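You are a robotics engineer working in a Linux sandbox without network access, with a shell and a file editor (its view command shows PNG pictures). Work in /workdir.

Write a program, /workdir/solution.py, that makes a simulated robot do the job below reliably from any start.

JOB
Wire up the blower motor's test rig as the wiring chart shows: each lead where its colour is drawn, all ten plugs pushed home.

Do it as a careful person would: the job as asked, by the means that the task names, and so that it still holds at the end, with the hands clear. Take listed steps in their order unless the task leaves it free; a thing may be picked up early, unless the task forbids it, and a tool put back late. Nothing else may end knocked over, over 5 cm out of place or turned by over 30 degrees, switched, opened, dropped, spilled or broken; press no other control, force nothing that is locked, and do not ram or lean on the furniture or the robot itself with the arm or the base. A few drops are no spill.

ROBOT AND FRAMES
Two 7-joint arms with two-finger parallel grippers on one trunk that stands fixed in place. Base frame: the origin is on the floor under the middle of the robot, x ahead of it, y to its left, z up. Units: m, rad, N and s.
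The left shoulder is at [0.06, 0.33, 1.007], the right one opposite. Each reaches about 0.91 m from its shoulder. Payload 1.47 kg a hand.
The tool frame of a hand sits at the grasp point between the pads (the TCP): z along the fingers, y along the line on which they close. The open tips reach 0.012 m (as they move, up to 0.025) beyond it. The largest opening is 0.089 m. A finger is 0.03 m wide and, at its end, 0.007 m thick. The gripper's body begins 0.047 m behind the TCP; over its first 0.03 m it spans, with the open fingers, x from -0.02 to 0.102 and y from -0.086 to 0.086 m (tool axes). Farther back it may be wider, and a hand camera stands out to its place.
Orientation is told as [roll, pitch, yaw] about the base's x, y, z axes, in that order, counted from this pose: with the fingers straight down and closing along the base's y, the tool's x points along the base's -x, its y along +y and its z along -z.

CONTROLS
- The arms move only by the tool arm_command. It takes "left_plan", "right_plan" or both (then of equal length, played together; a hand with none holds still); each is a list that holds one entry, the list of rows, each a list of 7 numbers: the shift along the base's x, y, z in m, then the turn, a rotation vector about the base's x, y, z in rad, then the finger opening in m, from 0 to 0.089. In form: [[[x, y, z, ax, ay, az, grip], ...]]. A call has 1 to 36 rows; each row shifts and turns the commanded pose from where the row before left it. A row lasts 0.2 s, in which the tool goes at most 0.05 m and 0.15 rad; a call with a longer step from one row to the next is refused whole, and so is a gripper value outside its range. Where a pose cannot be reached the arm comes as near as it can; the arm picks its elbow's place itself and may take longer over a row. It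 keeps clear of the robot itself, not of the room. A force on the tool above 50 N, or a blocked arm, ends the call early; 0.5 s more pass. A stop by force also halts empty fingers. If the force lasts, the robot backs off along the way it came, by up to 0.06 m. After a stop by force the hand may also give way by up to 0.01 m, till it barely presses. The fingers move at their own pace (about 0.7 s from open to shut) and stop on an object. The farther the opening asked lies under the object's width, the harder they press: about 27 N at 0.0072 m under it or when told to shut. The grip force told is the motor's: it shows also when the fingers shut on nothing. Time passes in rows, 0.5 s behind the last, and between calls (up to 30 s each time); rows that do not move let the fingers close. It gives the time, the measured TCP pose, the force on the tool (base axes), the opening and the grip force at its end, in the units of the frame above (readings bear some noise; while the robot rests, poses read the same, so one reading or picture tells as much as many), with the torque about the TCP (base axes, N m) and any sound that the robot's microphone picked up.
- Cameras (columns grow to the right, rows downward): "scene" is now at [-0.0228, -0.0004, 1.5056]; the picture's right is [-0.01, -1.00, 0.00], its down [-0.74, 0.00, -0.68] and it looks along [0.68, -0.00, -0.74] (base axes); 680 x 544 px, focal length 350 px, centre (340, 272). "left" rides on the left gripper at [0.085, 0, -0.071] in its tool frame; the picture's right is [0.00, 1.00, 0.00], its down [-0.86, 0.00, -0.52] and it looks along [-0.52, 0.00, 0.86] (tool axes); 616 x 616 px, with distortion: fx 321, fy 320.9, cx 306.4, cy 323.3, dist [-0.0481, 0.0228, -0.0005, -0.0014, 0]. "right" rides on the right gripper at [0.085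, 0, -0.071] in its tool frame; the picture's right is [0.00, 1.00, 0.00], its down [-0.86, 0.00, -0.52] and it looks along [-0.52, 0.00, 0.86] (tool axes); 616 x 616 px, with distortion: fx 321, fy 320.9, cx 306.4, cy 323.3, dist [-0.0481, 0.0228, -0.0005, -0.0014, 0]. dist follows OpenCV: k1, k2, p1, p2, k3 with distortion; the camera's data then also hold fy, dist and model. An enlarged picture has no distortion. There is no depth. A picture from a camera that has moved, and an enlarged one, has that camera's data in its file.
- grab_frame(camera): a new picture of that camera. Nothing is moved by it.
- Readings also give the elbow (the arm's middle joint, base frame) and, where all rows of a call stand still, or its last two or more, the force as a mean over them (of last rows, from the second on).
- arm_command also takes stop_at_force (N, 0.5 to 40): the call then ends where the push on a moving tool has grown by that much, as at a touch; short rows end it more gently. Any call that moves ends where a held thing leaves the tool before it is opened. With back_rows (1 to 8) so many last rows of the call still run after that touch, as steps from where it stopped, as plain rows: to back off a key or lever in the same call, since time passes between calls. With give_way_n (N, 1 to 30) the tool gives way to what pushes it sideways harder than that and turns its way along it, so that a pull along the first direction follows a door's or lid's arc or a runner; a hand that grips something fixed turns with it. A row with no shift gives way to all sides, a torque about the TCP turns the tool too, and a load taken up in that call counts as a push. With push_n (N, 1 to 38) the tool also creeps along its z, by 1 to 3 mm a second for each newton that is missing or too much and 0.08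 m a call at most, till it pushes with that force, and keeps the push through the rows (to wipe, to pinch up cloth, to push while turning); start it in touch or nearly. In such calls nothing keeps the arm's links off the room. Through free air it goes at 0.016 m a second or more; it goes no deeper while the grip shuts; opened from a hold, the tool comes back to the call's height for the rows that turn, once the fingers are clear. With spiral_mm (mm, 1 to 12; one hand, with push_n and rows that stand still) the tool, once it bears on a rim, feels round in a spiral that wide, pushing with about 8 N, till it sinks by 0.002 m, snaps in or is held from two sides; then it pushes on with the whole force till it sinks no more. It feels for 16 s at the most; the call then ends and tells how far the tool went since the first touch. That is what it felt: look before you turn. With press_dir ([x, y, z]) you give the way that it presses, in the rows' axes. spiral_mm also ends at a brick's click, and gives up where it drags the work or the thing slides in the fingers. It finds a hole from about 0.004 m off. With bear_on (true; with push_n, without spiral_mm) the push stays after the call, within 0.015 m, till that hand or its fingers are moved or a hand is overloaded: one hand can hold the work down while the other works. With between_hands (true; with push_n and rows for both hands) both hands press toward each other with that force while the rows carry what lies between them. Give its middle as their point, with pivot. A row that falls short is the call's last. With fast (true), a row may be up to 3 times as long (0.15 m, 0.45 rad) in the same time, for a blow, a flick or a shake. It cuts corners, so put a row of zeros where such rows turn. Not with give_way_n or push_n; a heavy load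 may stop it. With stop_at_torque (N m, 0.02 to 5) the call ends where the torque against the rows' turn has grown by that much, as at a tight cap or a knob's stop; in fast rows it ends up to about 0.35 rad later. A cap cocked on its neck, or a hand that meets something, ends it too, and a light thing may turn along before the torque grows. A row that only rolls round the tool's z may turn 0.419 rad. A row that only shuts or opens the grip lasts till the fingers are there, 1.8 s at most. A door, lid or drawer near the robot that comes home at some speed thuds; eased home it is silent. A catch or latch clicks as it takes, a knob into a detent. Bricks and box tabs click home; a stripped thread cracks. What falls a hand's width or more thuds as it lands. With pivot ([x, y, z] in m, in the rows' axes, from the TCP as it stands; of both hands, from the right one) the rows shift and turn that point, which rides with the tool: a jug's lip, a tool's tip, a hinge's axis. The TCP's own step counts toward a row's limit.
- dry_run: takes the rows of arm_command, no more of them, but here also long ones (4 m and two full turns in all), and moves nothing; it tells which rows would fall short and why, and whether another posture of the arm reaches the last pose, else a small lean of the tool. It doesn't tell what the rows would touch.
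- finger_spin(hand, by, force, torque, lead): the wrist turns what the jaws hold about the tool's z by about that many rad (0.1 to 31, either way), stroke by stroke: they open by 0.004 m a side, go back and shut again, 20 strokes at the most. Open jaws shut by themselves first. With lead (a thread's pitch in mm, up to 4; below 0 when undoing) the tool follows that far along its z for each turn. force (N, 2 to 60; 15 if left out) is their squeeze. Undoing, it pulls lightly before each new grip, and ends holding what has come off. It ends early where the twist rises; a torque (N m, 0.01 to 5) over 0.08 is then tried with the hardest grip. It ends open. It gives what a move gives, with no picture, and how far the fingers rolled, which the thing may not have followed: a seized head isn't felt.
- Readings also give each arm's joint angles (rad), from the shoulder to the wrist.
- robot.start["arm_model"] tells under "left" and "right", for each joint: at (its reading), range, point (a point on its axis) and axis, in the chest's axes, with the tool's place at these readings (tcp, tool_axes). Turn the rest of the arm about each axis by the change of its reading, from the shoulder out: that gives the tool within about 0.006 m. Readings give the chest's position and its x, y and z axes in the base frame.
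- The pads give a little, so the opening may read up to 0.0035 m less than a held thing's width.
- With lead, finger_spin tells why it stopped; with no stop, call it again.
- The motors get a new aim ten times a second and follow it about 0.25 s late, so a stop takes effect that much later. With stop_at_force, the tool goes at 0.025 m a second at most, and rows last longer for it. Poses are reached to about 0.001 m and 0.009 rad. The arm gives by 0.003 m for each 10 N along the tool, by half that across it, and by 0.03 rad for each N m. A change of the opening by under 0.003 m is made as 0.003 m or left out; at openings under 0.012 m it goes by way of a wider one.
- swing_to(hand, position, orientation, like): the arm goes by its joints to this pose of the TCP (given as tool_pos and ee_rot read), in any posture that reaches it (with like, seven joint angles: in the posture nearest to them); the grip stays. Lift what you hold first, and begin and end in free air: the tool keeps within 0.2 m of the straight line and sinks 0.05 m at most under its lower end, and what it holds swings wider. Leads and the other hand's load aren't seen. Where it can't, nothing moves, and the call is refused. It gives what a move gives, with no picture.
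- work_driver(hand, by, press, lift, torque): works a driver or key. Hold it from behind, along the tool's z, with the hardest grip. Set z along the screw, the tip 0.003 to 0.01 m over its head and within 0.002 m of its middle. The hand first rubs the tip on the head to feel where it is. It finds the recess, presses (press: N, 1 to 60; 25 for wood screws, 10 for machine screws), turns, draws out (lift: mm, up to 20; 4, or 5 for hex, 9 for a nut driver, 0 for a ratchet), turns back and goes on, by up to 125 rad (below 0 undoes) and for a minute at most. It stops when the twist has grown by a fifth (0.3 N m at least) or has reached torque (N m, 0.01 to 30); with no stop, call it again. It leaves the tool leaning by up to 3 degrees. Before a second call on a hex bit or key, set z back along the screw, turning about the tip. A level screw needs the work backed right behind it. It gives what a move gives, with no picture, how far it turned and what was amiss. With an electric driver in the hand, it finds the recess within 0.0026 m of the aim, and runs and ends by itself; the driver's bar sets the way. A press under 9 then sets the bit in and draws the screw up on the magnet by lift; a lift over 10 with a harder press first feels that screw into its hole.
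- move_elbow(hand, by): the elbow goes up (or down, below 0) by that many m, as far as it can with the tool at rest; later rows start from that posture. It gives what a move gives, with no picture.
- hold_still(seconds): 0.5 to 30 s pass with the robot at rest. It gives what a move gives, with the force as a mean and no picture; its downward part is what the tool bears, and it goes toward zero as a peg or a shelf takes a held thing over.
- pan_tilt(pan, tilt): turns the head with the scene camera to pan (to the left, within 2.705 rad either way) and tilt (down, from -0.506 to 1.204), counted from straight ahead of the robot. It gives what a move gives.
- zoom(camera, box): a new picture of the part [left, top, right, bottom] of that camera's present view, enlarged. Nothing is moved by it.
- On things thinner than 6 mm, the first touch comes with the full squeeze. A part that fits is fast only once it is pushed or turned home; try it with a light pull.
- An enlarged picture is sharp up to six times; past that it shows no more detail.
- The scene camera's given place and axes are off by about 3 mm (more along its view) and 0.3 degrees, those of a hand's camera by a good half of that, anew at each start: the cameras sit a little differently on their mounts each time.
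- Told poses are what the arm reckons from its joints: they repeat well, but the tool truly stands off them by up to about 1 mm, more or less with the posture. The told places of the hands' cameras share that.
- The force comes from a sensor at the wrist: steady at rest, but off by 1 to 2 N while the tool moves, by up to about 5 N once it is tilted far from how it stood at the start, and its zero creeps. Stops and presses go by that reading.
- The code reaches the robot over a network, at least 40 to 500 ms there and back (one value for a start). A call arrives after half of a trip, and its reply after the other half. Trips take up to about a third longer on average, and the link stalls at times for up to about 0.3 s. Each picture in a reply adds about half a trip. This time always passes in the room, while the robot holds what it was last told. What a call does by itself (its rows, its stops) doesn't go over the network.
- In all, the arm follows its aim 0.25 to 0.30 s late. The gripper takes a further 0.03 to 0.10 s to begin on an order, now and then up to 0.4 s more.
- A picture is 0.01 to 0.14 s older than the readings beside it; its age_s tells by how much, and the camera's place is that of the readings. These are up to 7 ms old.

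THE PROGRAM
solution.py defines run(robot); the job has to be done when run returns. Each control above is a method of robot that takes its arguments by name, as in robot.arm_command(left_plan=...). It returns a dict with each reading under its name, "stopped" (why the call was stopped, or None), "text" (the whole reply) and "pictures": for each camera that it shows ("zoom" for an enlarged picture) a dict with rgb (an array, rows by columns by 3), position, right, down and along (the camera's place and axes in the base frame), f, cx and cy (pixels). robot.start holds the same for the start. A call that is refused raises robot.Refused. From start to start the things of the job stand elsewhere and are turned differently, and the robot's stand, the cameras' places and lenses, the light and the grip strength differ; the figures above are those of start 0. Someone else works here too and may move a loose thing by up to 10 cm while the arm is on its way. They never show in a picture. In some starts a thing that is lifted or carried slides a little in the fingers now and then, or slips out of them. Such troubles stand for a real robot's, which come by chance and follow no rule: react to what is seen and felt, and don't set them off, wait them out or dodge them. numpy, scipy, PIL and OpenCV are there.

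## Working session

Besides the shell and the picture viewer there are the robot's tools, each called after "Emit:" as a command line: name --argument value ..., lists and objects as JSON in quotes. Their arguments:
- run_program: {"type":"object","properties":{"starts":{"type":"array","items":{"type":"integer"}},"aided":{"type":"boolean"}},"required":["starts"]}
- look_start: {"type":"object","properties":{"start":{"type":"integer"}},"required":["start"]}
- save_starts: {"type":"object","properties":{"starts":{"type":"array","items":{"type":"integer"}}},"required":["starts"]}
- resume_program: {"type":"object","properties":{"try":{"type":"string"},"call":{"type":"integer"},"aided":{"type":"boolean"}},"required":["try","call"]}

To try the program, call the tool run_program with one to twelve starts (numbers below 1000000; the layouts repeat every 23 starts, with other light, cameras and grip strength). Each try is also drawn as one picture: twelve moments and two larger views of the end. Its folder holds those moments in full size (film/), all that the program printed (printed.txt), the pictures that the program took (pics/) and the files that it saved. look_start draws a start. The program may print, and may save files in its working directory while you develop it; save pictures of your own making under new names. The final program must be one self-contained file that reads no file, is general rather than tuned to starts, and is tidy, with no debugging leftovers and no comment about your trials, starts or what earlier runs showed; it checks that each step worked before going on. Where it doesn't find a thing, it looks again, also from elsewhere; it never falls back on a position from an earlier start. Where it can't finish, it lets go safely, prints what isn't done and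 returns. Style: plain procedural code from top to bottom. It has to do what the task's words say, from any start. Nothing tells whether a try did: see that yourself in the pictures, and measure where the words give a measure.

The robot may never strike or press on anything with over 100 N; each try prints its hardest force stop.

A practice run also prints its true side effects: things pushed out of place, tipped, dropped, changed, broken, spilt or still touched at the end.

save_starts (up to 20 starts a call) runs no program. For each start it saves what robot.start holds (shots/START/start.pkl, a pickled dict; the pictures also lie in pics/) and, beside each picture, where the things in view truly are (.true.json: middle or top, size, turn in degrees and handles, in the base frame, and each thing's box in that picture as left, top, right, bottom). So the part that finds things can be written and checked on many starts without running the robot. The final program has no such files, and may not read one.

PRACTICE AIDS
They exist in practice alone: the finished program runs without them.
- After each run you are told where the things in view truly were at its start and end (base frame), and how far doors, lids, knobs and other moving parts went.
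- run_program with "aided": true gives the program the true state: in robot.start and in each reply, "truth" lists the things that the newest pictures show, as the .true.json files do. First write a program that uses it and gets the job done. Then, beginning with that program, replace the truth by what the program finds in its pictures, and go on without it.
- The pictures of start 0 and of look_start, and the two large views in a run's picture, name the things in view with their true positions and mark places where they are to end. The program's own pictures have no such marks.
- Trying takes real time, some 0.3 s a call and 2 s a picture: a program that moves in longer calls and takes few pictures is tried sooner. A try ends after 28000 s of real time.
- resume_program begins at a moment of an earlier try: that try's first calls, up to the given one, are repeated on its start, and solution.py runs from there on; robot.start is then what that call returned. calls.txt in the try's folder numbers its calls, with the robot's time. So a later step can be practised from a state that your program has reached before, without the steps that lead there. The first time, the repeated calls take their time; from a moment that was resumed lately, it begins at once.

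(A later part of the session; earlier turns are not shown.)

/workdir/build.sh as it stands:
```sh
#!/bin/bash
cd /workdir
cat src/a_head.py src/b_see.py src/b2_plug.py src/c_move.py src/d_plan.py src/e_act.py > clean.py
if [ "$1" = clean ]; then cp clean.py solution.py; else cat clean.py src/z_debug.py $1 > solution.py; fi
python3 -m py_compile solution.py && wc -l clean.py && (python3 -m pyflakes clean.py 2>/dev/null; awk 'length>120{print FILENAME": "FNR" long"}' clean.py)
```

```bash
cd /workdir && ./build.sh clean && sed -n 1,450p solution.py
```

```text
1323 clean.py
"""Wires the blower motor's test rig: each lead goes into the two sockets that the chart draws in its colour."""
from itertools import combinations, product

import cv2
import numpy as np
from scipy.optimize import least_squares, minimize
from scipy.spatial import cKDTree
from scipy.spatial.transform import Rotation

HANDS = ("left", "right")
SIDE = {"left": 1.0, "right": -1.0}
COLOURS = ("red", "yellow", "green", "blue", "black")
BARE, UNSEEN = 5, 6                      # picture labels besides the indices of COLOURS
X, Y, Z = np.eye(3)
DEG = np.pi / 180

# Sizes of the things, in m. A plug's place is the middle of its body.
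BENCH_HEIGHT = 0.72                      # only for the first look; the rig then gives the true height
SOCKET_HEIGHT = 0.045
SOCKET_ROW = np.array([box * 0.135 + side * 0.027 for box in (2, 1, 0, -1, -2) for side in (1, -1)])
RIG_HALF_WIDTH, BOX_HEIGHT, BOX_DEPTH, TALLEST_PART = 0.328, 0.10, 0.11, 0.19
WORK_HALF_WIDTH = 0.63                   # of the part of the bench that is watched
BODY_HALF_LENGTH, BODY_HALF_WIDTH, PIN_LENGTH = 0.015, 0.006, 0.017
CABLE_RADIUS, LEAD_LENGTH = 0.0025, 0.35  # the length is that between the plugs' middles
FINGER_REACH = 0.025                     # of the nearly shut fingers beyond the TCP

# For the left arm, which the right one mirrors: its shoulder; where the hand waits, clear of the head camera's view and
# with the elbow out; and the yaws that it can take from there. The least one grows with y, by so many rad for each m.
SHOULDER = np.array([0.06, 0.33, 1.007])
WAITING_PLACE, WAITING_YAW = np.array([0.34, 0.58, 0.98]), 0.6
WAITING_JOINTS = [-2.15, 1.38, 2.12, 2.22, -1.07, 1.87, -2.35]
LEAST_YAW, LEAST_YAW_SLOPE, MOST_YAW = -60 * DEG, 90 * DEG, 165 * DEG

DEEP, SHALLOW = 0.001, 0.0055            # of the fingertips over the bench; a shallow grip passes over cables
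TILT = {DEEP: 10 * DEG, SHALLOW: 5 * DEG}  # the hand leans back from the pin, which keeps it off the boxes
USUAL_HOLD = {"offset": np.array([-0.0067, 0.0, 0.0235]),                        # the plug's middle in the tool's axes
              "turn": Rotation.from_euler("y", np.pi - TILT[DEEP]).as_matrix()}  # the tool's axes in the plug's
ROLLS = np.arange(0, 41, 5) * DEG        # about the pin, toward the shoulder; they lengthen the reach
HOLD_WINDOW = (240, 325, 372, 457)       # where a hand's camera shows what the fingers hold
SEARCH = 0.0025 * np.array([(0, 0), (0, 1), (0, -1), (1, 0), (-1, 0), (0, 2), (0, -2)])
WIGGLE = np.diff([(0, 0), (2, 0), (4, 0), (6, 0), (3, 3), (3, -3), (-2, 0), (-4, 0), (0, 3), (0, -3)], axis=0) * DEG
COMPLIANCE = np.array([0.00015, 0.00015, 0.00022])                   # of the arm, m for each N
NO_CLOUD = np.zeros((0, 5))
CARRY_HEIGHT, CARRY_LANE = 0.07, -0.08   # over the seated plugs, and clear of the boxes
CHECK_LANE = -0.13                       # from here a hand's camera sees the held plug against the bench
HANG_HEIGHT, TOUCH_HEIGHT = 0.44, 0.36   # of a held plug: the other one hangs clear of all leads, or meets the bench
HANG_PITCH = 30 * DEG
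LANDING_LAG = np.array([0.07, 0.025])    # a plug that is let down comes to lie so far short of the hand, in x and y
GUARD = 5.0                              # N; less than what pulls a seated plug out


# ---------------------------------------------------------------- geometry

def turn(axis, angle):
    return Rotation.from_rotvec(np.asarray(axis) * angle).as_matrix()


def attitude(yaw=0.0, pitch=0.0, roll=0.0):
    """Tool axes (columns) for a roll, pitch and yaw as the robot tells them."""
    return Rotation.from_euler("xyz", [roll, pitch, yaw]).as_matrix() @ np.diag([-1.0, 1.0, -1.0])


def heading(yaw):
    return np.array([np.cos(yaw), np.sin(yaw), 0.0])


def bearing(vector):
    return np.arctan2(vector[1], vector[0])


def length(vectors):
    return np.linalg.norm(vectors, axis=-1)


def wrap(angle):
    return (angle + np.pi) % (2 * np.pi) - np.pi


def lattice(xs, ys, zs):
    return np.stack(np.meshgrid(xs, ys, zs, indexing="ij"), -1).squeeze()


def project(picture, points):
    """Pixel places of points of the base frame."""
    rel = np.asarray(points, float) - picture["position"]
    depth = np.maximum(rel @ picture["along"], 1e-3)
    x, y = rel @ picture["right"] / depth, rel @ picture["down"] / depth
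    if picture.get("dist") is not None:
        k1, k2, p1, p2, k3 = picture["dist"]
        r2 = np.minimum(x * x + y * y, 4.0)
        gain = 1 + r2 * (k1 + r2 * (k2 + r2 * k3))
        x, y = (x * gain + 2 * p1 * x * y + p2 * (r2 + 2 * x * x),
                y * gain + p1 * (r2 + 2 * y * y) + 2 * p2 * x * y)
    return np.stack([picture["cx"] + picture["f"] * x, picture["cy"] + picture.get("fy", picture["f"]) * y], -1)


def resample(picture, points):
    """The picture's colours at a grid of points, and which of them it shows."""
    uv = project(picture, points).astype(np.float32)
    height, width = picture["rgb"].shape[:2]
    shown = (uv[..., 0] > 1) & (uv[..., 0] < width - 2) & (uv[..., 1] > 1) & (uv[..., 1] < height - 2)
    return cv2.remap(picture["rgb"].astype(np.float32), uv[..., 0], uv[..., 1], cv2.INTER_LINEAR), shown


def disc(diameter):
    return cv2.getStructuringElement(cv2.MORPH_ELLIPSE, (diameter, diameter))


def blobs(mask, least):
    """The connected parts of a mask with at least so many pixels, the largest first."""
    count, index, stats, _ = cv2.connectedComponentsWithStats(mask.astype(np.uint8))
    order = sorted(range(1, count), key=lambda k: -stats[k, cv2.CC_STAT_AREA])
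    return [index == k for k in order if stats[k, cv2.CC_STAT_AREA] >= least]


def opened(mask, diameter):
    return cv2.morphologyEx(mask.astype(np.uint8), cv2.MORPH_OPEN, disc(diameter)) > 0


# ---------------------------------------------------------------- seeing the bench

def hue_labels(tint, least_chroma=0.15):
    """Index in COLOURS of each pixel of a white-balanced picture; BARE where it has no clear hue."""
    hue, saturation, value = cv2.split(cv2.cvtColor(tint.astype(np.float32), cv2.COLOR_RGB2HSV))
    vivid = (saturation > 0.26) & (saturation * value > least_chroma)
    labels = np.full(hue.shape, BARE, np.uint8)
    for index, (middle, reach) in enumerate(((355, 25), (50, 25), (132, 38), (220, 32))):
        labels[vivid & (np.abs((hue - middle + 180) % 360 - 180) < reach)] = index
    return labels


def plan_view(picture, corner, size, cell, rig, lowest_row=None):
    """The picture laid flat on the bench, with a colour label for each cell."""
    corner = np.array([corner[0], corner[1], rig["bench"]])
    points = corner + lattice(np.arange(0, size[0], cell), np.arange(0, size[1], cell), [0.0])
    rgb, usable = resample(picture, points)
    eye = np.asarray(picture["position"], float)
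    view = {"eye": eye, "corner": corner, "cell": cell}
    if lowest_row is not None:
        usable &= project(picture, points)[..., 1] < lowest_row
    if "origin" in rig:
        local, local_eye = to_rig(rig, points), to_rig(rig, eye)
        share = np.clip(local[..., 0] / np.maximum(local[..., 0] - local_eye[0], 1e-3), 0, 1)
        across_face = local[..., 1] + share * (local_eye[1] - local[..., 1])
        behind = np.minimum(np.abs(across_face), np.abs(local[..., 1])) < RIG_HALF_WIDTH + 0.008
        usable &= ~(behind & (local[..., 0] > -0.005))
        usable &= (local[..., 0] > -rig["apron"]) & (np.abs(local[..., 1]) < WORK_HALF_WIDTH)
    white = np.median(rgb[usable], 0) if usable.any() else np.ones(3)
    tint = cv2.GaussianBlur(rgb / np.maximum(white, 1.0).astype(np.float32), (0, 0), 0.7)
    labels = hue_labels(tint)
    grey = tint.mean(-1)
    span = int(0.045 / cell) | 1
    ground = cv2.morphologyEx(np.where(labels == BARE, grey, 0), cv2.MORPH_CLOSE, np.ones((span, span)))
    shade = grey / np.maximum(cv2.blur(ground, (span // 2, span // 2)), 0.2)
    coloured = cv2.dilate(np.uint8(labels != BARE), disc(int(0.003 / cell) | 1)) > 0
    dark = cv2.morphologyEx(np.uint8((shade < 0.62) & ~coloured), cv2.MORPH_CLOSE, disc(int(0.011 / cell) | 1)) > 0
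    labels[dark & (shade < 0.75) & ~coloured] = COLOURS.index("black")  # with the gleam on a plug's top
    labels[~usable] = UNSEEN
    return dict(view, labels=labels, tint=tint)


def cells_of(view, points):
    """Where points at any height appear in a plan view, as (row, column)."""
    points = np.asarray(points, float)
    eye = view["eye"]
    stretch = (view["corner"][2] - eye[2]) / (points[..., 2:] - eye[2])
    return (eye[:2] + (points[..., :2] - eye[:2]) * stretch - view["corner"][:2]) / view["cell"]


def point_of(view, cells, height):
    """The points so high over the bench that appear at cells of a plan view."""
    flat = view["corner"] + np.insert(np.asarray(cells, float), 2, 0.0, axis=-1) * view["cell"]
    return flat + (view["eye"] - flat) * np.expand_dims(height, -1) / (view["eye"][2] - view["corner"][2])


def labels_at(view, points):
    cells = np.round(cells_of(view, points)).astype(int)
    limit = np.array(view["labels"].shape) - 1
    kept = np.clip(cells, 0, limit)
    return np.where((kept == cells).all(-1), view["labels"][kept[..., 0], kept[..., 1]], UNSEEN)


def to_rig(rig, points):
    """Base frame to the rig's: origin on the bench under the middle of the socket row, x into the boxes."""
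    return (np.asarray(points, float) - rig["origin"]) @ turn(Z, rig["yaw"])


def from_rig(rig, points):
    return rig["origin"] + np.asarray(points, float) @ turn(Z, rig["yaw"]).T


def socket_place(rig, socket):
    return from_rig(rig, [0.0, SOCKET_ROW[socket], SOCKET_HEIGHT])


def find_rig(view):
    """Rough place of the rig, from the foot of the yellow ammeter in its middle, and the bench's depth before it."""
    cell = view["cell"]
    for meter in blobs(opened(view["labels"] == COLOURS.index("yellow"), int(0.025 / cell)), 0.004 / cell ** 2):
        rows, columns = np.nonzero(meter)
        foot = columns[rows < rows.min() + 0.02 / cell]
        if abs(np.ptp(foot) * cell - 0.117) > 0.015:
            continue
        middle = (foot.min() + foot.max()) / 2
        face = rows[np.abs(columns - middle) < 0.03 / cell].min()
        strip = np.median(view["tint"][:face, int(middle - 0.2 / cell):int(middle + 0.2 / cell)], axis=1)
        off_bench = np.nonzero((np.ptp(strip, axis=-1) > 0.16 * strip.max(-1))[:int(face - 0.18 / cell)])[0]
        edge = (off_bench.max() if len(off_bench) else 0) + 0.016 / cell  # past the bench's front side
        origin = point_of(view, (face, middle), 0.0)
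        return {"origin": origin, "yaw": 0.0, "bench": origin[2], "apron": (face - edge) * cell}
    return None


def read_chart(picture):
    """The colours of the chart's ten terminal dots from left to right, or None."""
    rgb = cv2.GaussianBlur(picture["rgb"].astype(np.float32), (0, 0), 0.8)
    tint = rgb / np.maximum(cv2.morphologyEx(rgb, cv2.MORPH_CLOSE, np.ones((27, 27))), 1.0)
    for size in (7, 9, 11, 5):
        _, _, stats, centres = cv2.connectedComponentsWithStats(np.uint8(opened(tint.min(-1) < 0.6, size)))
        width, height = stats[:, cv2.CC_STAT_WIDTH], stats[:, cv2.CC_STAT_HEIGHT]
        spots = np.round(centres[(width < 3 * size) & (np.abs(width - height) < 0.5 * width)]).astype(int)
        spots = spots[np.argsort(spots[:, 0])]
        for row in spots[:, 1]:
            dots = spots[np.abs(spots[:, 1] - row) < size]
            inks = tint[None, dots[:, 1], dots[:, 0]]
            chart = ["black" if ink.max() < 0.45 else (*COLOURS, None)[label]
                     for ink, label in zip(inks[0], hue_labels(inks)[0])]
            if len(chart) == len(SOCKET_ROW) and all(chart.count(colour) == 2 for colour in COLOURS):
                return chart
    return None


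def ring_centre(picture, rig, socket, reach):
    """Pixel place of a socket: the spot near its expected place about which the box's face is most nearly round."""
    cell, radius = 0.0005, 22
    steps = np.arange(-int(reach / cell) - radius, int(reach / cell) + radius + 1)
    middle = np.array([0.0, SOCKET_ROW[socket], SOCKET_HEIGHT])
    patch, shown = resample(picture, from_rig(rig, middle + lattice([0.0], steps * cell, steps * cell)))
    if not shown.all():
        return None
    span = np.arange(-radius, radius + 1)
    band = np.hypot(*np.meshgrid(span, span)) // 1.5
    inside = np.float32(band < radius // 1.5)
    overall = (cv2.filter2D(patch, -1, inside) ** 2).sum(-1) / inside.sum()
    total = cv2.filter2D((patch ** 2).sum(-1), -1, inside) - overall
    round_part = sum((cv2.filter2D(patch, -1, np.float32(band == k)) ** 2).sum(-1) / (band == k).sum()
                     for k in range(int(radius // 1.5))) - overall
    score = (round_part / np.maximum(total, 1.0))[radius:-radius, radius:-radius]
    i, j = np.unravel_index(np.argmax(score[1:-1, 1:-1]), (len(score) - 2,) * 2)
    near = score[i:i + 3, j:j + 3]
    if near[1, 1] < 0.6 or near[1, 1] < near.max():
        return None
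    offset = [0.0] + [k + 1 + radius + steps[0] + 0.5 * (a - c) / min(a - 2 * b + c, -1e-6)
                      for k, (a, b, c) in ((i, near[:, 1]), (j, near[1]))]
    return project(picture, from_rig(rig, middle + cell * np.array(offset)))


def fit_rig(pictures, rig):
    """The rig's place as one hand's camera sees it, from the sockets in several pictures, or None."""
    for reach in (0.014, 0.005):
        sightings = [(picture, socket, ring_centre(picture, rig, socket, reach))
                     for picture in pictures for socket in range(len(SOCKET_ROW))
                     if abs(socket_place(rig, socket)[1] - picture["position"][1]) < 0.175]
        sightings = [sighting for sighting in sightings if sighting[2] is not None]
        if len(sightings) < 10:
            return None

        def misses(pose):
            trial = {"origin": pose[:3], "yaw": pose[3]}
            return np.concatenate([project(picture, socket_place(trial, socket)) - seen
                                   for picture, socket, seen in sightings])

        fit = least_squares(misses, [*rig["origin"], rig["yaw"]], loss="soft_l1", f_scale=0.5, x_scale=0.001)
        rig = dict(rig, origin=fit.x[:3], yaw=fit.x[3], bench=fit.x[2])
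    return rig if np.median(np.abs(fit.fun)) < 1.0 else None


def loose_plugs(view):
    """The plugs that lie on the bench: thick spots of a lead, pointing away from their cable."""
    cell, found = view["cell"], []
    for index, colour in enumerate(COLOURS):
        own = view["labels"] == index
        joined = cv2.morphologyEx(own.astype(np.uint8), cv2.MORPH_CLOSE, disc(int(0.006 / cell) | 1))
        bodies = blobs(opened(joined, int(0.011 / cell) | 1), 1.6e-4 / cell ** 2)
        cable = np.argwhere(own & (cv2.dilate(np.uint8(sum(bodies, np.zeros_like(own))), disc(3)) == 0))
        for body in bodies:
            cells = np.argwhere(body)
            middle = cells.mean(0)
            around = cable - middle
            distance = length(around) * cell
            behind = around @ around[(distance > 0.028) & (distance < 0.055)].sum(0) >= 0
            stub = around[(distance > 0.017) & (distance < 0.036) & behind]
            if len(stub) * cell ** 2 < 2e-5 or len(cells) * cell ** 2 > 1e-3:
                continue
            tail = stub.mean(0)
            found.append({"colour": colour, "place": point_of(view, middle, BODY_HALF_WIDTH), "pitch": 0.0,
                          "yaw": np.arctan2(-tail[1], -tail[0]), "area": len(cells) * cell ** 2})
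    return found


def crossings(view, upper, lower):
    """The places where one lead lies across another, which then shows in pieces that end at it."""
    over, under = (np.uint8(view["labels"] == COLOURS.index(colour)) for colour in (upper, lower))
    _, index = cv2.connectedComponents(cv2.dilate(under, disc(5 if lower == "black" else 1)) & (1 - over), None, 4)
    pieces = [np.argwhere((index == k) & (under > 0)) for k in np.unique(index[cv2.dilate(over, disc(9)) > 0]) if k]
    places = []
    for piece, other in combinations([piece for piece in pieces if len(piece) > 100], 2):
        gaps, nearest = cKDTree(other).query(piece)
        places.append(point_of(view, (piece[np.argmin(gaps)] + other[nearest[np.argmin(gaps)]]) / 2, CABLE_RADIUS))
    return places


def bench_cloud(view, rig, wired):
    """Points on all leads in the head camera's view, with the loops of the wired ones in the air. As in lead_cloud."""
    cloud = [NO_CLOUD]
    for index, colour in enumerate(COLOURS):
        cells = 2 * np.argwhere(opened(view["labels"] == index, 3)[::2, ::2])
        heights = np.interp(to_rig(rig, point_of(view, cells, 0.0))[:, 0], [-0.14, -0.01], [0.015, SOCKET_HEIGHT])
        points = point_of(view, cells, heights if colour in wired else CABLE_RADIUS)
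        cloud.append(np.c_[points, np.full((len(points), 2), [CABLE_RADIUS, index])])
    return np.concatenate(cloud)


def free_room(cloud, points, ignored=None):
    """Level distance from points to the nearest lead, but for one colour."""
    others = cloud[cloud[:, 4] != (COLOURS.index(ignored) if ignored else -1), :2]
    return np.minimum(cKDTree(others).query(points[..., :2])[0], 0.1)


def cable_end(view, colour, known):
    """A guess at a plug that doesn't show as one: at the point of its cable farthest from the lead's known end."""
    parts = blobs(view["labels"] == COLOURS.index(colour), 1.5e-4 / view["cell"] ** 2)
    if not parts:
        return None
    points = point_of(view, np.argwhere(np.any(parts, 0)), BODY_HALF_WIDTH)
    end = points[np.argmax(length(points - (points[0] if known is None else known)))]
    place = points[length(points - end) < 0.03].mean(0)
    return {"colour": colour, "place": place, "pitch": 0.0, "yaw": bearing(end - place)}


def cable_spots(view, plug):
    """Follows the cable from a plug on: spots on it, with how far behind the plug they are."""
    points = point_of(view, np.argwhere(view["labels"] == COLOURS.index(plug["colour"])), CABLE_RADIUS)
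    spots, place, yaw, hidden = [], plug["place"] - 0.015 * heading(plug["yaw"]), plug["yaw"], 0
    for behind in np.arange(0.03, LEAD_LENGTH - 0.04, 0.015):
        ahead = place - 0.015 * heading(yaw)
        near = points[length(points - ahead) < 0.010]
        hidden = hidden + 1 if len(near) < 8 else 0
        if hidden > 2:
            break
        place, yaw = (ahead, yaw) if hidden else (near.mean(0), bearing(place - near.mean(0)))
        if not hidden and behind > 0.04:
            spots.append({"colour": plug["colour"], "place": place, "yaw": yaw, "pitch": 0.0, "behind": behind})
    return spots


# ---------------------------------------------------------------- seeing from near by

def plug_axes(yaw, pitch=0.0, roll=0.0):
    """Columns: the way the pin points, the plug's left, its up. Pitch lifts the pin."""
    return turn(Z, yaw) @ turn(Y, -pitch) @ turn(X, roll)


def plug_outline(view, place, yaw, pitch, bloat):
    """Corner points, in a plan view's cells, of a plug's rounded body and of the sleeve behind it."""
    signs = lattice([-1, 1], [-1, 1], [-1, 1]).reshape(-1, 1, 3)
    half = np.array([BODY_HALF_LENGTH, BODY_HALF_WIDTH, BODY_HALF_WIDTH]) + bloat
    body = (signs * (half - 0.001 * (1 - np.eye(3)))).reshape(-1, 3)
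    ring = np.stack([np.zeros(8), np.cos(np.arange(8) * np.pi / 4), np.sin(np.arange(8) * np.pi / 4)], -1)
    sleeve = np.concatenate([ring * (0.0042 + bloat) - X * 0.015, ring * (0.0027 + bloat) - X * 0.025])
    axes = plug_axes(yaw, pitch)
    return [cells_of(view, place + part @ axes.T) for part in (body, sleeve)]


def paint(parts, corner, size):
    canvas = np.zeros((size, size), np.uint8)
    for part in parts:
        cv2.fillConvexPoly(canvas, cv2.convexHull(np.int32((part - corner)[:, ::-1] * 16)), 1, shift=4)
    return canvas


def fit_plug(views, plug):
    """Fits a plug's pose to its colour in several plan views. Adds which share of it is seen, and which is bare."""
    own, size, patches = COLOURS.index(plug["colour"]), 200, []
    for view in views:
        corner = np.round(cells_of(view, plug["place"])).astype(int) - size // 2
        padded = np.pad(view["labels"], size, constant_values=UNSEEN)
        start = np.clip(corner + size, 0, np.array(padded.shape) - size)
        labels = padded[start[0]:start[0] + size, start[1]:start[1] + size]
        weight = cv2.GaussianBlur(np.float32(labels == own) - np.float32(labels == BARE), (0, 0), 1.2)
        patches.append((view, corner, labels, weight))
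    bench = views[0]["corner"][2]
    unit = np.array([0.001, 0.001, 0.001, 3 * DEG, 3 * DEG, 0.0003])
    ray = np.mean([view["eye"] for view in views], 0) - plug["place"]

    def pose(values):
        x, y, rise, yaw, pitch, bloat = values * unit
        return plug["place"] + np.array([x, y, 0.0]) + ray * rise / ray[2], plug["yaw"] + yaw, pitch, bloat

    def cost(values):
        place, yaw, pitch, bloat = pose(values)
        sunk = max(0.0, bench + BODY_HALF_WIDTH + BODY_HALF_LENGTH * abs(np.sin(pitch)) - place[2] - 0.001)
        score = sum((paint(plug_outline(view, place, yaw, pitch, bloat), corner, size) * weight).sum()
                    for view, corner, _, weight in patches)
        return -score / len(views) + 20 * (sunk / 0.001) ** 2 + values[4] ** 2 + 5 * max(0.0, abs(values[5]) - 2) ** 2

    values = np.zeros(6)
    for spread in (3.0, 1.5):
        simplex = values + spread * np.vstack([np.zeros(6), np.eye(6)])
        values = minimize(cost, values, method="Nelder-Mead",
                          options={"initial_simplex": simplex, "xatol": 0.1, "fatol": 1.0, "maxfev": 300}).x
    place, yaw, pitch, _ = pose(values)
    shares = []
    for view, corner, labels, _ in patches:
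        inside = labels[paint(plug_outline(view, place, yaw, pitch, -0.001), corner, size) > 0]
        shares.append(np.bincount(inside, minlength=UNSEEN + 1) / max(1, len(inside)))
    shares = np.array(shares)
    if abs(pitch) < 5 * DEG:
        pitch = 0.0
        if place[2] < bench + BODY_HALF_WIDTH + 0.003:
            place = place + ray * (bench + BODY_HALF_WIDTH - place[2]) / ray[2]
    return dict(plug, place=place, yaw=wrap(yaw), pitch=pitch, seen=shares[:, own].mean(), bare=shares[:, BARE].max())


def lead_cloud(views):
    """Points on the leads, at the heights at which the views agree best. Rows: x, y, z, radius, colour."""
    levels = np.r_[CABLE_RADIUS, np.arange(0.0075, 0.056, 0.0025)]
    cloud = [NO_CLOUD]
    for view, index in product(views, range(len(COLOURS))):
        own = opened(view["labels"] == index, 5)
        cells = np.argwhere(own[::2, ::2])
        points = point_of(view, 2 * cells[:, None], levels)
        seen = np.stack([labels_at(other, points) for other in views if other is not view])
        agreement, where = np.zeros((*own[::2, ::2].shape, 1 + len(levels)), np.float32), tuple(cells.T)
        agreement[where] = np.c_[np.ones(len(cells)), (seen == index).sum(0) - (seen == BARE).sum(0)]
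        agreement = cv2.blur(agreement, (11, 11))[where]
        best = np.argmax(agreement[:, 1:] / agreement[:, :1] - 10 * levels + 0.1 * (levels == levels[0]), axis=1)
        radius = np.where(opened(own, 19)[::2, ::2][where], BODY_HALF_WIDTH, CABLE_RADIUS)
        rows = np.c_[point_of(view, 2 * cells, np.maximum(levels[best], radius)), radius, np.full(len(cells), index)]
        cloud.append(rows[(seen[:, np.arange(len(cells)), best] != BARE).all(0)])
    for plug in loose_plugs(views[1]):
        pin = lattice(BODY_HALF_LENGTH + np.arange(0, PIN_LENGTH, 0.0005), np.linspace(-0.002, 0.002, 7), [0.0])
        pin = plug["place"] + pin.reshape(-1, 3) @ turn(Z, plug["yaw"]).T
        cloud.append(np.c_[pin, np.full((len(pin), 2), [0.002, COLOURS.index(plug["colour"])])])
    return np.concatenate(cloud)


def refine_plug(views, plug):
    """A plug's pose from close views, or None if it is no longer about where it was."""
    sightings = [seen for view in views[::-1] for seen in loose_plugs(view)
```

```bash
cd /workdir && sed -n 450,900p solution.py
```

```text
    sightings = [seen for view in views[::-1] for seen in loose_plugs(view)
                 if seen["colour"] == plug["colour"] and length(seen["place"] - plug["place"]) < 0.025]
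    best = max((fit_plug(views, start) for start in (*sightings[:1], plug)), key=lambda fit: fit["seen"] - fit["bare"])
    return best if best["seen"] > 0.45 and best["bare"] < 0.25 else None


def refine_spot(cloud, spot):
    """A spot on a cable as the close views show it, or None."""
    points = cloud[(cloud[:, 4] == COLOURS.index(spot["colour"])) & (cloud[:, 3] == CABLE_RADIUS), :3]
    distance = length(points[:, :2] - spot["place"][:2])
    if not len(points) or distance.min() > 0.02:
        return None
    place = points[np.argmin(distance)]
    for _ in range(2):
        near = points[length(points[:, :2] - place[:2]) < 0.015]
        place = np.r_[near[:, :2].mean(0), np.median(near[:, 2])]
    spread, ways = np.linalg.eigh((near - place)[:, :2].T @ (near - place)[:, :2] / len(near))
    if len(near) < 200 or spread[0] > 0.0024 ** 2:
        return None
    return dict(spot, place=place, yaw=bearing(ways[:, 1] * np.sign(ways[:, 1] @ heading(spot["yaw"])[:2])))


def finger_middle(picture):
    """How far along the tool's y a hand's camera seems to see the middle between its dark fingers."""
    place, axes = picture["tool"]
    across = np.arange(-300, 301) * 0.0001
    grey = resample(picture, place + lattice([0.015], across, np.arange(0.0, 0.02, 0.001)) @ axes.T)[0].mean(-1)
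    dark = (grey < 0.55 * np.percentile(grey, 90)).mean(1)
    return across[min(range(230, 371), key=lambda k: np.abs(dark[k - 180:k] - dark[k + 180:k:-1]).sum())]


def run_length(share):
    """How many of the first entries of a profile are high, if it is taken as one step from 1 to 0."""
    return int(np.argmax(np.cumsum(np.r_[0.0, share - 0.5])))


def measure_hold(picture, colour, hold):
    """Where the plug sits between the fingers, from an enlarged picture of the hand's own camera, or None.

    The rows of the body's two ends and of the pin's tip give its place and pitch in the plane of the fingers.
    """
    tcp, axes = picture["tool"]
    marks = np.array([[0.0143, 0, 0.0056], [-0.0144, 0, -0.0053], [0.032, 0, 0.0012]])

    def mark_pixels(change, side=0.0):
        frame = hold["turn"].T @ turn(Y, -change[2])
        return project(picture, tcp + (hold["offset"] + [change[0], side, change[1]] + marks @ frame.T) @ axes.T)

    (column, front), (_, rear), _ = np.round(mark_pixels(np.zeros(3))).astype(int)
    per_mm = abs(mark_pixels(np.zeros(3), 0.001)[0, 0] - mark_pixels(np.zeros(3))[0, 0])
    rgb = cv2.GaussianBlur(picture["rgb"].astype(np.float32), (0, 0), 1.2)
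    tint = rgb / np.maximum(np.median(rgb[:40], (0, 1)), 1.0)
    labels, grey = hue_labels(tint, 0.15 if colour == "black" else 0.07), tint.mean(-1)
    own = (labels == BARE) & (grey < 0.55) if colour == "black" else labels == COLOURS.index(colour)
    middle, half = (front + rear) // 2, int(9 * per_mm)
    if not 0 < middle < len(rgb) - 20 * per_mm or not 14 * per_mm < column < rgb.shape[1] - 14 * per_mm:
        return None
    lower = np.minimum(grey[middle:], 0.7)
    columns = np.arange(column - int(4.5 * per_mm), column + int(4.5 * per_mm))
    column = min(columns, key=lambda c: np.abs(lower[:, c - half:c] - lower[:, c + half:c:-1]).mean())

    def strip(near, far, side):
        return column + side * np.arange(int(near * per_mm), int(far * per_mm))

    front = middle + run_length(own[middle:, np.r_[strip(2.6, 4.0, 1), strip(2.6, 4.0, -1)]].mean(1)) - 0.5
    rear = middle - min(run_length(own[middle::-1, strip(4.1, 4.9, side)].mean(1)) for side in (1, -1)) + 0.5
    beyond = tint[int(front + 0.5 * per_mm):int(front + 10 * per_mm)]
    if len(beyond) < 5 * per_mm:
        return None
    sides = [beyond[:, strip(2.3, 3.0, side)].mean(1, keepdims=True) for side in (-1, 1)]
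    across = np.arange(-int(1.9 * per_mm), int(1.9 * per_mm) + 1)
    pin = beyond[:, column + across]
    unlike_pin, unlike_ground = (((pin - other) ** 2).sum((1, 2))
                                 for other in (pin[:int(per_mm)].mean(0), (sides[0] + sides[1]) / 2))
    likeness = unlike_ground / np.maximum(unlike_ground + unlike_pin, 1e-6)
    shown = run_length(likeness)
    tip = int(front + 0.5 * per_mm) + shown - 0.5
    if np.abs(likeness - (np.arange(len(likeness)) < shown)).mean() > 0.2 or shown < 1.5 * per_mm:
        return None

    def misses(change):
        front_miss, rear_miss, tip_miss = mark_pixels(change)[:, 1] - [front, rear, tip]
        return np.r_[front_miss / 1.5, rear_miss / 1.5, (tip_miss - front_miss) / 2.5,
                     change / [0.004, 0.002, 8 * DEG]]

    fit = least_squares(misses, np.zeros(3), x_scale=[0.001, 0.001, 0.05])
    if fit.cost > 12 or fit.x[1] < -0.003:  # a plug slides down in the fingers, not up
        return None
    side = (column - mark_pixels(fit.x)[0, 0]) / per_mm * 0.001
    return dict(hold, offset=hold["offset"] + [fit.x[0], side, fit.x[1]], turn=turn(Y, fit.x[2]) @ hold["turn"])


# ---------------------------------------------------------------- moving and looking

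def call(job, control, **arguments):
    """Uses one of the robot's controls and keeps its readings and what was heard."""
    reply = getattr(job["robot"], control)(**arguments)
    job["now"].update(reply)
    job["sounds"] += str(reply.get("heard", ""))
    return reply


def pose_of(job, hand):
    roll, pitch, yaw = job["now"][hand + "_ee_rot"]
    return np.array(job["now"][hand + "_tool_pos"]), attitude(yaw, pitch, roll)


def drawn_back(pose, distance):
    return pose[0] - distance * pose[1][:, 2], pose[1]


def rows_through(start, poses, grip, step, twist):
    rows = []
    for (place, axes), (next_place, next_axes) in zip([start, *poses], poses):
        shift, spin = next_place - place, Rotation.from_matrix(next_axes @ axes.T).as_rotvec()
        count = max(1, int(np.ceil(max(length(shift) / step, length(spin) / twist))))
        rows += [[*map(float, shift / count), *map(float, spin / count), float(grip)]] * count
    return rows


def play(job, hand, rows, **options):
    """Runs rows on one arm; True if nothing stopped them."""
    return not any(call(job, "arm_command", **{hand + "_plan": [rows[first:first + 36]]}, **options)["stopped"]
                   for first in range(0, len(rows), 36))


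def move(job, hand, poses, grip, step=0.045, guard=None):
    """Takes the tool through the poses; True if it came to the last one."""
    options = {"stop_at_force": guard} if guard else {}
    if not play(job, hand, rows_through(pose_of(job, hand), poses, grip, step, 0.13), **options):
        return False
    place, axes = pose_of(job, hand)
    askew = Rotation.from_matrix(axes @ poses[-1][1].T).magnitude()
    return length(place - poses[-1][0]) < 0.005 and askew < 4 * DEG


def set_grip(job, hand, grip):
    play(job, hand, [[0.0] * 6 + [float(grip)]])
    return job["now"][hand + "_finger_gap"]


def stretch(hand, pose):
    """How far the wrist is from the shoulder; the arm is at full stretch near 0.715 m."""
    return length(drawn_back(pose, 0.28)[0] - SHOULDER * [1, SIDE[hand], 1])


def overturn(hand, places, yaw):
    """By how much a yaw lies beyond those that the wrist can take at places over the bench."""
    return np.maximum(LEAST_YAW + SIDE[hand] * (LEAST_YAW_SLOPE * places[..., 1] - yaw), SIDE[hand] * yaw - MOST_YAW)


def reachable(job, hand, poses):
    """Whether the arm can go through the poses from where it is."""
    if max(stretch(hand, pose) for pose in poses) > 0.73:
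        return False
    rows = rows_through(pose_of(job, hand), poses, job["now"][hand + "_finger_gap"], 4.0, 4.0)
    return hand + " hand would fall short" not in job["robot"].dry_run(**{hand + "_plan": [rows]})


def swing(job, hand):
    """Takes the arm by its joints to where it waits, unless it is there; False if that is refused."""
    try:
        if np.abs(np.subtract(job["now"][hand + "_joint angles"], WAITING_JOINTS)).max() > 0.3:
            call(job, "swing_to", hand=hand, position=(WAITING_PLACE * [1, SIDE[hand], 1]).tolist(),
                 orientation=[0.0, 0.0, SIDE[hand] * WAITING_YAW], like=WAITING_JOINTS)
    except job["robot"].Refused:
        return False
    return True


def risen(hand, pose):
    """A pose over this one that is higher than a wired lead reaches, and a little nearer to the shoulder."""
    place, axes = pose
    inward = heading(bearing(SHOULDER * [1, SIDE[hand], 1] - place))
    return np.r_[place[:2], max(place[2], BENCH_HEIGHT + 0.24)] + 0.07 * inward, axes


def park(job, hand):
    """Takes the arm up from the bench and to where it waits."""
    waiting = (WAITING_PLACE * [1, SIDE[hand], 1], attitude(SIDE[hand] * WAITING_YAW))
    move(job, hand, [risen(hand, pose_of(job, hand)), waiting], 0.024)
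    swing(job, hand)


def corrected(job, camera, picture):
    """A picture with the camera's place set right, and with the tool's pose if the camera rides on a hand."""
    if camera == "scene":
        return dict(picture, position=picture["position"] + job["bias"][camera])
    tool = pose_of(job, camera)
    return dict(picture, position=picture["position"] + tool[1] @ job["bias"][camera], tool=tool)


def look(job, camera):
    return corrected(job, camera, call(job, "grab_frame", camera=camera)["pictures"][camera])


def zoom(job, camera, box):
    reply = call(job, "zoom", camera=camera, box=[float(value) for value in box])
    return corrected(job, camera, reply["pictures"]["zoom"])


def head_picture(job, points):
    """An enlarged picture of the part of the head camera's view that holds the points."""
    uv = project(job["scene"], np.reshape(points, (-1, 3)))
    size = job["scene"]["rgb"].shape[1::-1]
    return zoom(job, "scene", [*np.clip(uv.min(0), 0, size), *np.clip(uv.max(0), 0, size)])


def bench_view(job):
    """Plan view of the whole bench, joined from two pictures of the head camera."""
    rig = job["rig"]["scene"]
    right, left = (plan_view(head_picture(job, lattice([0.47, 0.75], span, [rig["bench"]])),
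                             (0.40, -0.8), (0.45, 1.6), 0.001, rig) for span in ([-0.70, 0.03], [-0.03, 0.72]))
    unseen = right["labels"] == UNSEEN
    labels = np.where(unseen, left["labels"], right["labels"])
    dark = labels == COLOURS.index("black")
    labels[dark & ~np.any([np.zeros_like(dark), *blobs(dark, 150)], 0)] = BARE  # pins and their shadows
    return dict(right, labels=labels, tint=np.where(unseen[..., None], left["tint"], right["tint"]))


def hand_view(job, hand, middle):
    """Plan view of the bench round a point, from the part of a hand's picture that the fingers leave free."""
    picture = look(job, hand)
    place, axes = picture["tool"]
    fingers = project(picture, place + axes @ [0.017, 0.0, FINGER_REACH + 0.002])[1]
    return plan_view(picture, middle[:2] - 0.14, (0.28, 0.28), 0.0005, job["rig"][hand], fingers)


# ---------------------------------------------------------------- getting to know the rig

def survey(job):
    """Finds the rig and reads the chart with the head camera; True if both were seen."""
    for tilt in (0.76, 0.70, 0.82, 0.66):
        call(job, "pan_tilt", pan=0.0, tilt=tilt)
        job["scene"], job["rig"]["scene"] = look(job, "scene"), {"bench": BENCH_HEIGHT}
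        rig = find_rig(bench_view(job))
        if rig is not None:
            job["rig"]["scene"] = rig
            job["chart"] = read_chart(head_picture(job, from_rig(rig, lattice([0.2], [-0.36, 0.36], [0.15, 0.45]))))
            if job["chart"] is not None:
                return True
    return False


def sight_sockets(job, hand, axes):
    """The rig's place as a hand's camera sees it from several places along the row of sockets, or None."""
    rig = job["rig"]["scene"]
    for distance in (0.055, 0.08):
        pictures = []
        for y in np.linspace(rig["origin"][1] + SIDE[hand] * 0.26, -SIDE[hand] * 0.03, 4):
            move(job, hand, [(np.array([rig["origin"][0] - distance, y, rig["bench"] + 0.165]), axes)], 0.089)
            pictures.append(look(job, hand))
        for error in (0.0, 0.01, -0.01, 0.02, -0.02):
            fitted = fit_rig(pictures, dict(rig, origin=rig["origin"] - error * X))
            if fitted is not None:
                return fitted
    return None


def feel_bench(job, hand, clutter, expected):
    """The bench's height as this arm reckons it, from a light touch on a bare spot, and its camera's picture there."""
    spots = from_rig(job["rig"]["scene"], lattice(np.arange(-0.19, -0.085, 0.01),
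                                                  SIDE[hand] * np.arange(0.12, 0.5, 0.01), [0.0]).reshape(-1, 3))
    spot = np.r_[spots[np.argmax(free_room(clutter, spots))][:2], expected + FINGER_REACH]
    above = (spot + 0.12 * Z, attitude())
    move(job, hand, [above, (spot + 0.012 * Z, attitude())], 0.012)
    picture = look(job, hand)
    touched = not play(job, hand, [[0.0, 0.0, -0.001, 0.0, 0.0, 0.0, 0.012]] * 20, stop_at_force=3.0)
    height = pose_of(job, hand)[0][2] - FINGER_REACH
    move(job, hand, [above], 0.024)
    return height if touched else expected, picture


def calibrate(job):
    """Finds the rig exactly for each hand. The felt bench and the fingers show how far its camera's place is off."""
    clutter, axes = bench_cloud(bench_view(job), job["rig"]["scene"], ()), attitude(0.0, -12 * DEG)
    felt, pictures = {}, {}
    for hand in HANDS:
        job["rig"][hand] = sight_sockets(job, hand, axes)
        if job["rig"][hand] is not None:
            felt[hand], pictures[hand] = feel_bench(job, hand, clutter, job["rig"][hand]["bench"])
        park(job, hand)
    if len(felt) < len(HANDS):
        return False
    for hand in HANDS:
        rig, height = job["rig"][hand], min(felt[hand], min(felt.values()) + 0.001)
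        shift = np.array([-0.5, 0.0, 1.0]) * (height - rig["bench"]) - finger_middle(pictures[hand]) * Y
        job["bias"][hand] = axes.T @ shift
        rig.update(origin=rig["origin"] + shift, bench=height)
    origin = np.mean([job["rig"][hand]["origin"] for hand in HANDS], 0)
    job["bias"]["scene"] = origin - job["rig"]["scene"]["origin"]
    job["rig"]["scene"].update(origin=origin, bench=origin[2], yaw=np.mean([job["rig"][hand]["yaw"] for hand in HANDS]))
    return True


# ---------------------------------------------------------------- choosing a grip

def hits_rig(job, hand, pose, opening):
    """Whether the hand would come within 3 mm of a box or of a seated plug."""
    across, levels = np.arange(-RIG_HALF_WIDTH, RIG_HALF_WIDTH + 0.002, 0.004), np.linspace(0, BOX_HEIGHT, 21)
    parts = [lattice([0.0], across, levels), lattice([0.015], across, np.arange(BOX_HEIGHT, TALLEST_PART, 0.01)),
             lattice(np.arange(0, BOX_DEPTH, 0.005), [-RIG_HALF_WIDTH, RIG_HALF_WIDTH], levels)]
    sides = np.array([-BODY_HALF_WIDTH, BODY_HALF_WIDTH])
    parts += [lattice(np.arange(-0.045, 0, 0.005), SOCKET_ROW[socket] + sides, SOCKET_HEIGHT + sides)
              for socket in job["seated"]]
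    points = from_rig(job["rig"][hand], np.concatenate([part.reshape(-1, 3) for part in parts]))
    x, y, z = ((points - pose[0]) @ pose[1]).T
    behind = [-FINGER_REACH, 0.015, 0.035, 0.065, 0.09]
    half_x = np.interp(-z, behind, [0.015, 0.015, 0.02, 0.02, 0.04])
    half_y = np.interp(-z, behind, [0.007, 0.014, 0.036, 0.048, 0.055]) + opening / 2
    gripper = (z < FINGER_REACH + 0.003) & (np.abs(x) < half_x + 0.003) & (np.abs(y) < half_y + 0.003)
    camera = (z < -0.044) & (x > 0) & (x < 0.11) & (np.abs(y) < 0.03)
    return bool((gripper | camera).any())


def hits_lead(cloud, thing, grip):
    """Whether a lead lies across the thing, or where the fingers would come down and shut."""
    place, axes = grip["pose"]
    x, y, z = ((cloud[:, :3] + np.outer(cloud[:, 3], Z) - place) @ axes).T
    swept = (np.abs(x) < 0.0155) & (np.abs(y) < grip["opening"] / 2 + 0.0075) & (z < FINGER_REACH)
    aside = np.abs((cloud[:, :3] - thing["place"]) @ heading(thing["yaw"] + np.pi / 2))
    itself = (cloud[:, 4] == COLOURS.index(thing["colour"])) & (aside < (0.007 if "behind" in thing else 0.011))
    return (swept & ~itself).sum() > 20


def make_grip(job, hand, thing, twist=0.0, lean=0.0, tilt=0.0, setback=0.0, floor=DEEP):
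    """A way to take a plug or a cable: the hand's pose, its lowest corner so high over the bench, and the opening.

    Twist turns the hand off the thing's direction, lean rolls it about that direction, tilt leans it back.
    """
    yaw = wrap(thing["yaw"] + twist)
    axes = turn(Z, yaw) @ turn(X, lean) @ attitude(0.0, -tilt - thing["pitch"] * np.sign(np.cos(twist)))
    opening = (0.014 if "behind" in thing else 0.02) + 0.03 * abs(np.sin(twist))
    place = thing["place"] - setback * heading(thing["yaw"]) - (FINGER_REACH - 0.007) * axes[:, 2]
    corners = lattice([-0.015, 0.015], [-opening / 2 - 0.007, opening / 2 + 0.007], [FINGER_REACH]).reshape(-1, 3)
    rise = max(0.0, job["rig"][hand]["bench"] + floor - (place + corners @ axes.T)[:, 2].min())
    pose = drawn_back((place, axes), -rise / axes[2, 2])
    hold = {"offset": axes.T @ (thing["place"] - pose[0]) * [1, 0, 1], "turn": turn(Y, np.pi - tilt)}
    return {"hand": hand, "pose": pose, "opening": opening, "yaw": yaw, "floor": floor, "hold": hold}


def way_in(job, grip):
    """Poses from where the hand is to high over a grip. The wrist turns the way on which it has no end stop."""
    (place, axes), high = pose_of(job, grip["hand"]), drawn_back(grip["pose"], 0.10)
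    yaw = bearing(-axes[:, 0])
    if abs(yaw - grip["yaw"]) < 150 * DEG:
        return [high]
    return [((place + high[0]) / 2 + 0.03 * Z, attitude((yaw + grip["yaw"]) / 2)), high]


def first_workable(job, grips, thing, cloud):
    """The first of the grips to which the hand can come without touching anything, and go on from there, or None."""
    dry_runs = 0
    for grip in grips:
        hand, pose = grip["hand"], grip["pose"]
        if (dry_runs < 8 and overturn(hand, pose[0], grip["yaw"]) < 0 and stretch(hand, pose) < 0.72
                and not hits_rig(job, hand, pose, grip["opening"]) and not hits_lead(cloud, thing, grip)):
            dry_runs += 1
            if reachable(job, hand, [*way_in(job, grip), pose, *grip.get("onward", ())]):
                return grip
    return None


def holding_pose(hold, place, axes):
    """The tool's pose that gives a held plug this place and these axes."""
    tool = axes @ hold["turn"]
    return place - tool @ hold["offset"], tool


def socket_pose(job, hand, hold, socket, roll, gap, aside=(0.0, 0.0)):
    """The tool's pose with the held plug square to a socket and its pin's tip so far before the face."""
    rig = job["rig"][hand]
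    local = [-gap - PIN_LENGTH - BODY_HALF_LENGTH, SOCKET_ROW[socket] + aside[0], SOCKET_HEIGHT + aside[1]]
    return holding_pose(hold, from_rig(rig, local), plug_axes(rig["yaw"], 0.0, roll))


def socket_roll(job, hand, hold, socket):
    """The least roll with which a hand reaches a socket, or None."""
    for roll in -SIDE[hand] * ROLLS:
        pose = socket_pose(job, hand, hold, socket, roll, -PIN_LENGTH)
        if stretch(hand, pose) < 0.694:
            return None if hits_rig(job, hand, pose, 0.02) else roll
    return None


def carrying_pose(job, hand, hold, local, yaw=0.0, pitch=0.0):
    """The tool's pose that holds a plug at a place in the rig's frame, rolled no more than the reach calls for."""
    place = from_rig(job["rig"][hand], local)
    poses = [holding_pose(hold, place, plug_axes(yaw, pitch, -SIDE[hand] * roll)) for roll in ROLLS]
    return min(poses, key=lambda pose: max(stretch(hand, pose), 0.67))


def open_sockets(job, colour):
    return [socket for socket, drawn in enumerate(job["chart"]) if drawn == colour and socket not in job["seated"]]


def checking_pose(job, hand, hold, socket):
    return carrying_pose(job, hand, hold, [CHECK_LANE, SOCKET_ROW[socket], CARRY_HEIGHT], 0.0, -10 * DEG)


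def route(job, hand, plug, hold, goal):
    """The tool's poses from over a plug to where the hold is checked before its socket.

    A lead's first plug is lifted until the lead hangs free of all others. Its second plug is then let down on the
    landing spot, and the cable is laid from there to the socket.
    """
    (x, y, _), last = to_rig(job["rig"][hand], plug["place"]), checking_pose(job, hand, hold, goal["socket"])
    if goal["landing"] is None:
        yaw = SIDE[hand] * np.clip(SIDE[hand] * plug["yaw"], 0.0, 75 * DEG)
        return [carrying_pose(job, hand, hold, [min(x, CARRY_LANE), y, CARRY_HEIGHT], yaw), last]
    drawn_out = np.clip(y + 0.12 * np.sin(plug["yaw"]), 0.1 - WORK_HALF_WIDTH, WORK_HALF_WIDTH - 0.1)
    poses = [carrying_pose(job, hand, hold, local, 0.0, HANG_PITCH)
             for local in ([CARRY_LANE, drawn_out, HANG_HEIGHT], [*goal["landing"], HANG_HEIGHT])]
    touch = np.array([*goal["landing"], TOUCH_HEIGHT])
    end = np.array([min(touch[0], CARRY_LANE), SOCKET_ROW[goal["socket"]], CARRY_HEIGHT])
    return poses + [carrying_pose(job, hand, hold, touch + (end - touch) * share, 0.0, HANG_PITCH * (1 - share[2]))
                    for share in ((0, 0, 0), (0.3, 0.45, 0.25), (0.7, 0.8, 0.6))] + [last]


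def seating_grip(job, hand, plug, goal, cloud=NO_CLOUD):
    """The squarest grip with which a hand can take a plug all the way into a socket, or None."""
    ways = []
    for floor, setback, twist, lean in product((DEEP, SHALLOW), (0.007, 0.011), (0, 10, -10, 20, -20), (0, 8, -8)):
        if lean and (floor == SHALLOW or abs(twist) > 10):
            continue
        grip = make_grip(job, hand, plug, twist * DEG, lean * DEG, TILT[floor], setback, floor)
        grip["roll"] = socket_roll(job, hand, grip["hold"], goal["socket"])
        if grip["roll"] is not None:
            grip["onward"] = [drawn_back(grip["pose"], 0.06), *route(job, hand, plug, grip["hold"], goal),
                              socket_pose(job, hand, grip["hold"], goal["socket"], grip["roll"], -PIN_LENGTH)]
            ways.append((abs(twist) + 1.5 * abs(lean) + 3000 * floor + 3000 * setback, grip))
    return first_workable(job, [grip for _, grip in sorted(ways, key=lambda way: way[0])], plug, cloud)


def shifting_grip(job, hand, thing, cloud=NO_CLOUD):
    """A grip, either way round, that is good enough to move a plug or a cable on the bench, or None."""
    styles = [(0, 0.0, 0.0007)] if "behind" in thing else [
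        (lean, setback, floor) for lean, floor in ((0, DEEP), (0, SHALLOW), (11, DEEP), (-11, DEEP))
        for setback in (0.003, 0.012, -0.008, 0.019, -0.017)]
    ways = [(abs(twist) + 2 * abs(lean) + 1000 * abs(setback) + 3000 * floor + reverse / 18,
             (reverse + twist) * DEG, lean * DEG, 0.0, setback, floor)
            for reverse, twist, (lean, setback, floor) in product((0, 180), (0, 20, -20), styles)]
    return first_workable(job, (make_grip(job, hand, thing, *way) for _, *way in sorted(ways)), thing, cloud)


def drawbacks(job, clutter, colour, sockets, places, yaw):
    """How badly places suit a plug that is to be gripped squarely for one of the sockets: for room, and for reach."""
    rig, places = job["rig"]["scene"], np.asarray(places)
    body = places[:, None] + np.outer([-0.03, -0.01, 0.005, 0.02], heading(yaw))
    crowding = np.maximum(0.04 - free_room(clutter, body, colour).min(1), 0)
    x, y, _ = to_rig(rig, places).T
```

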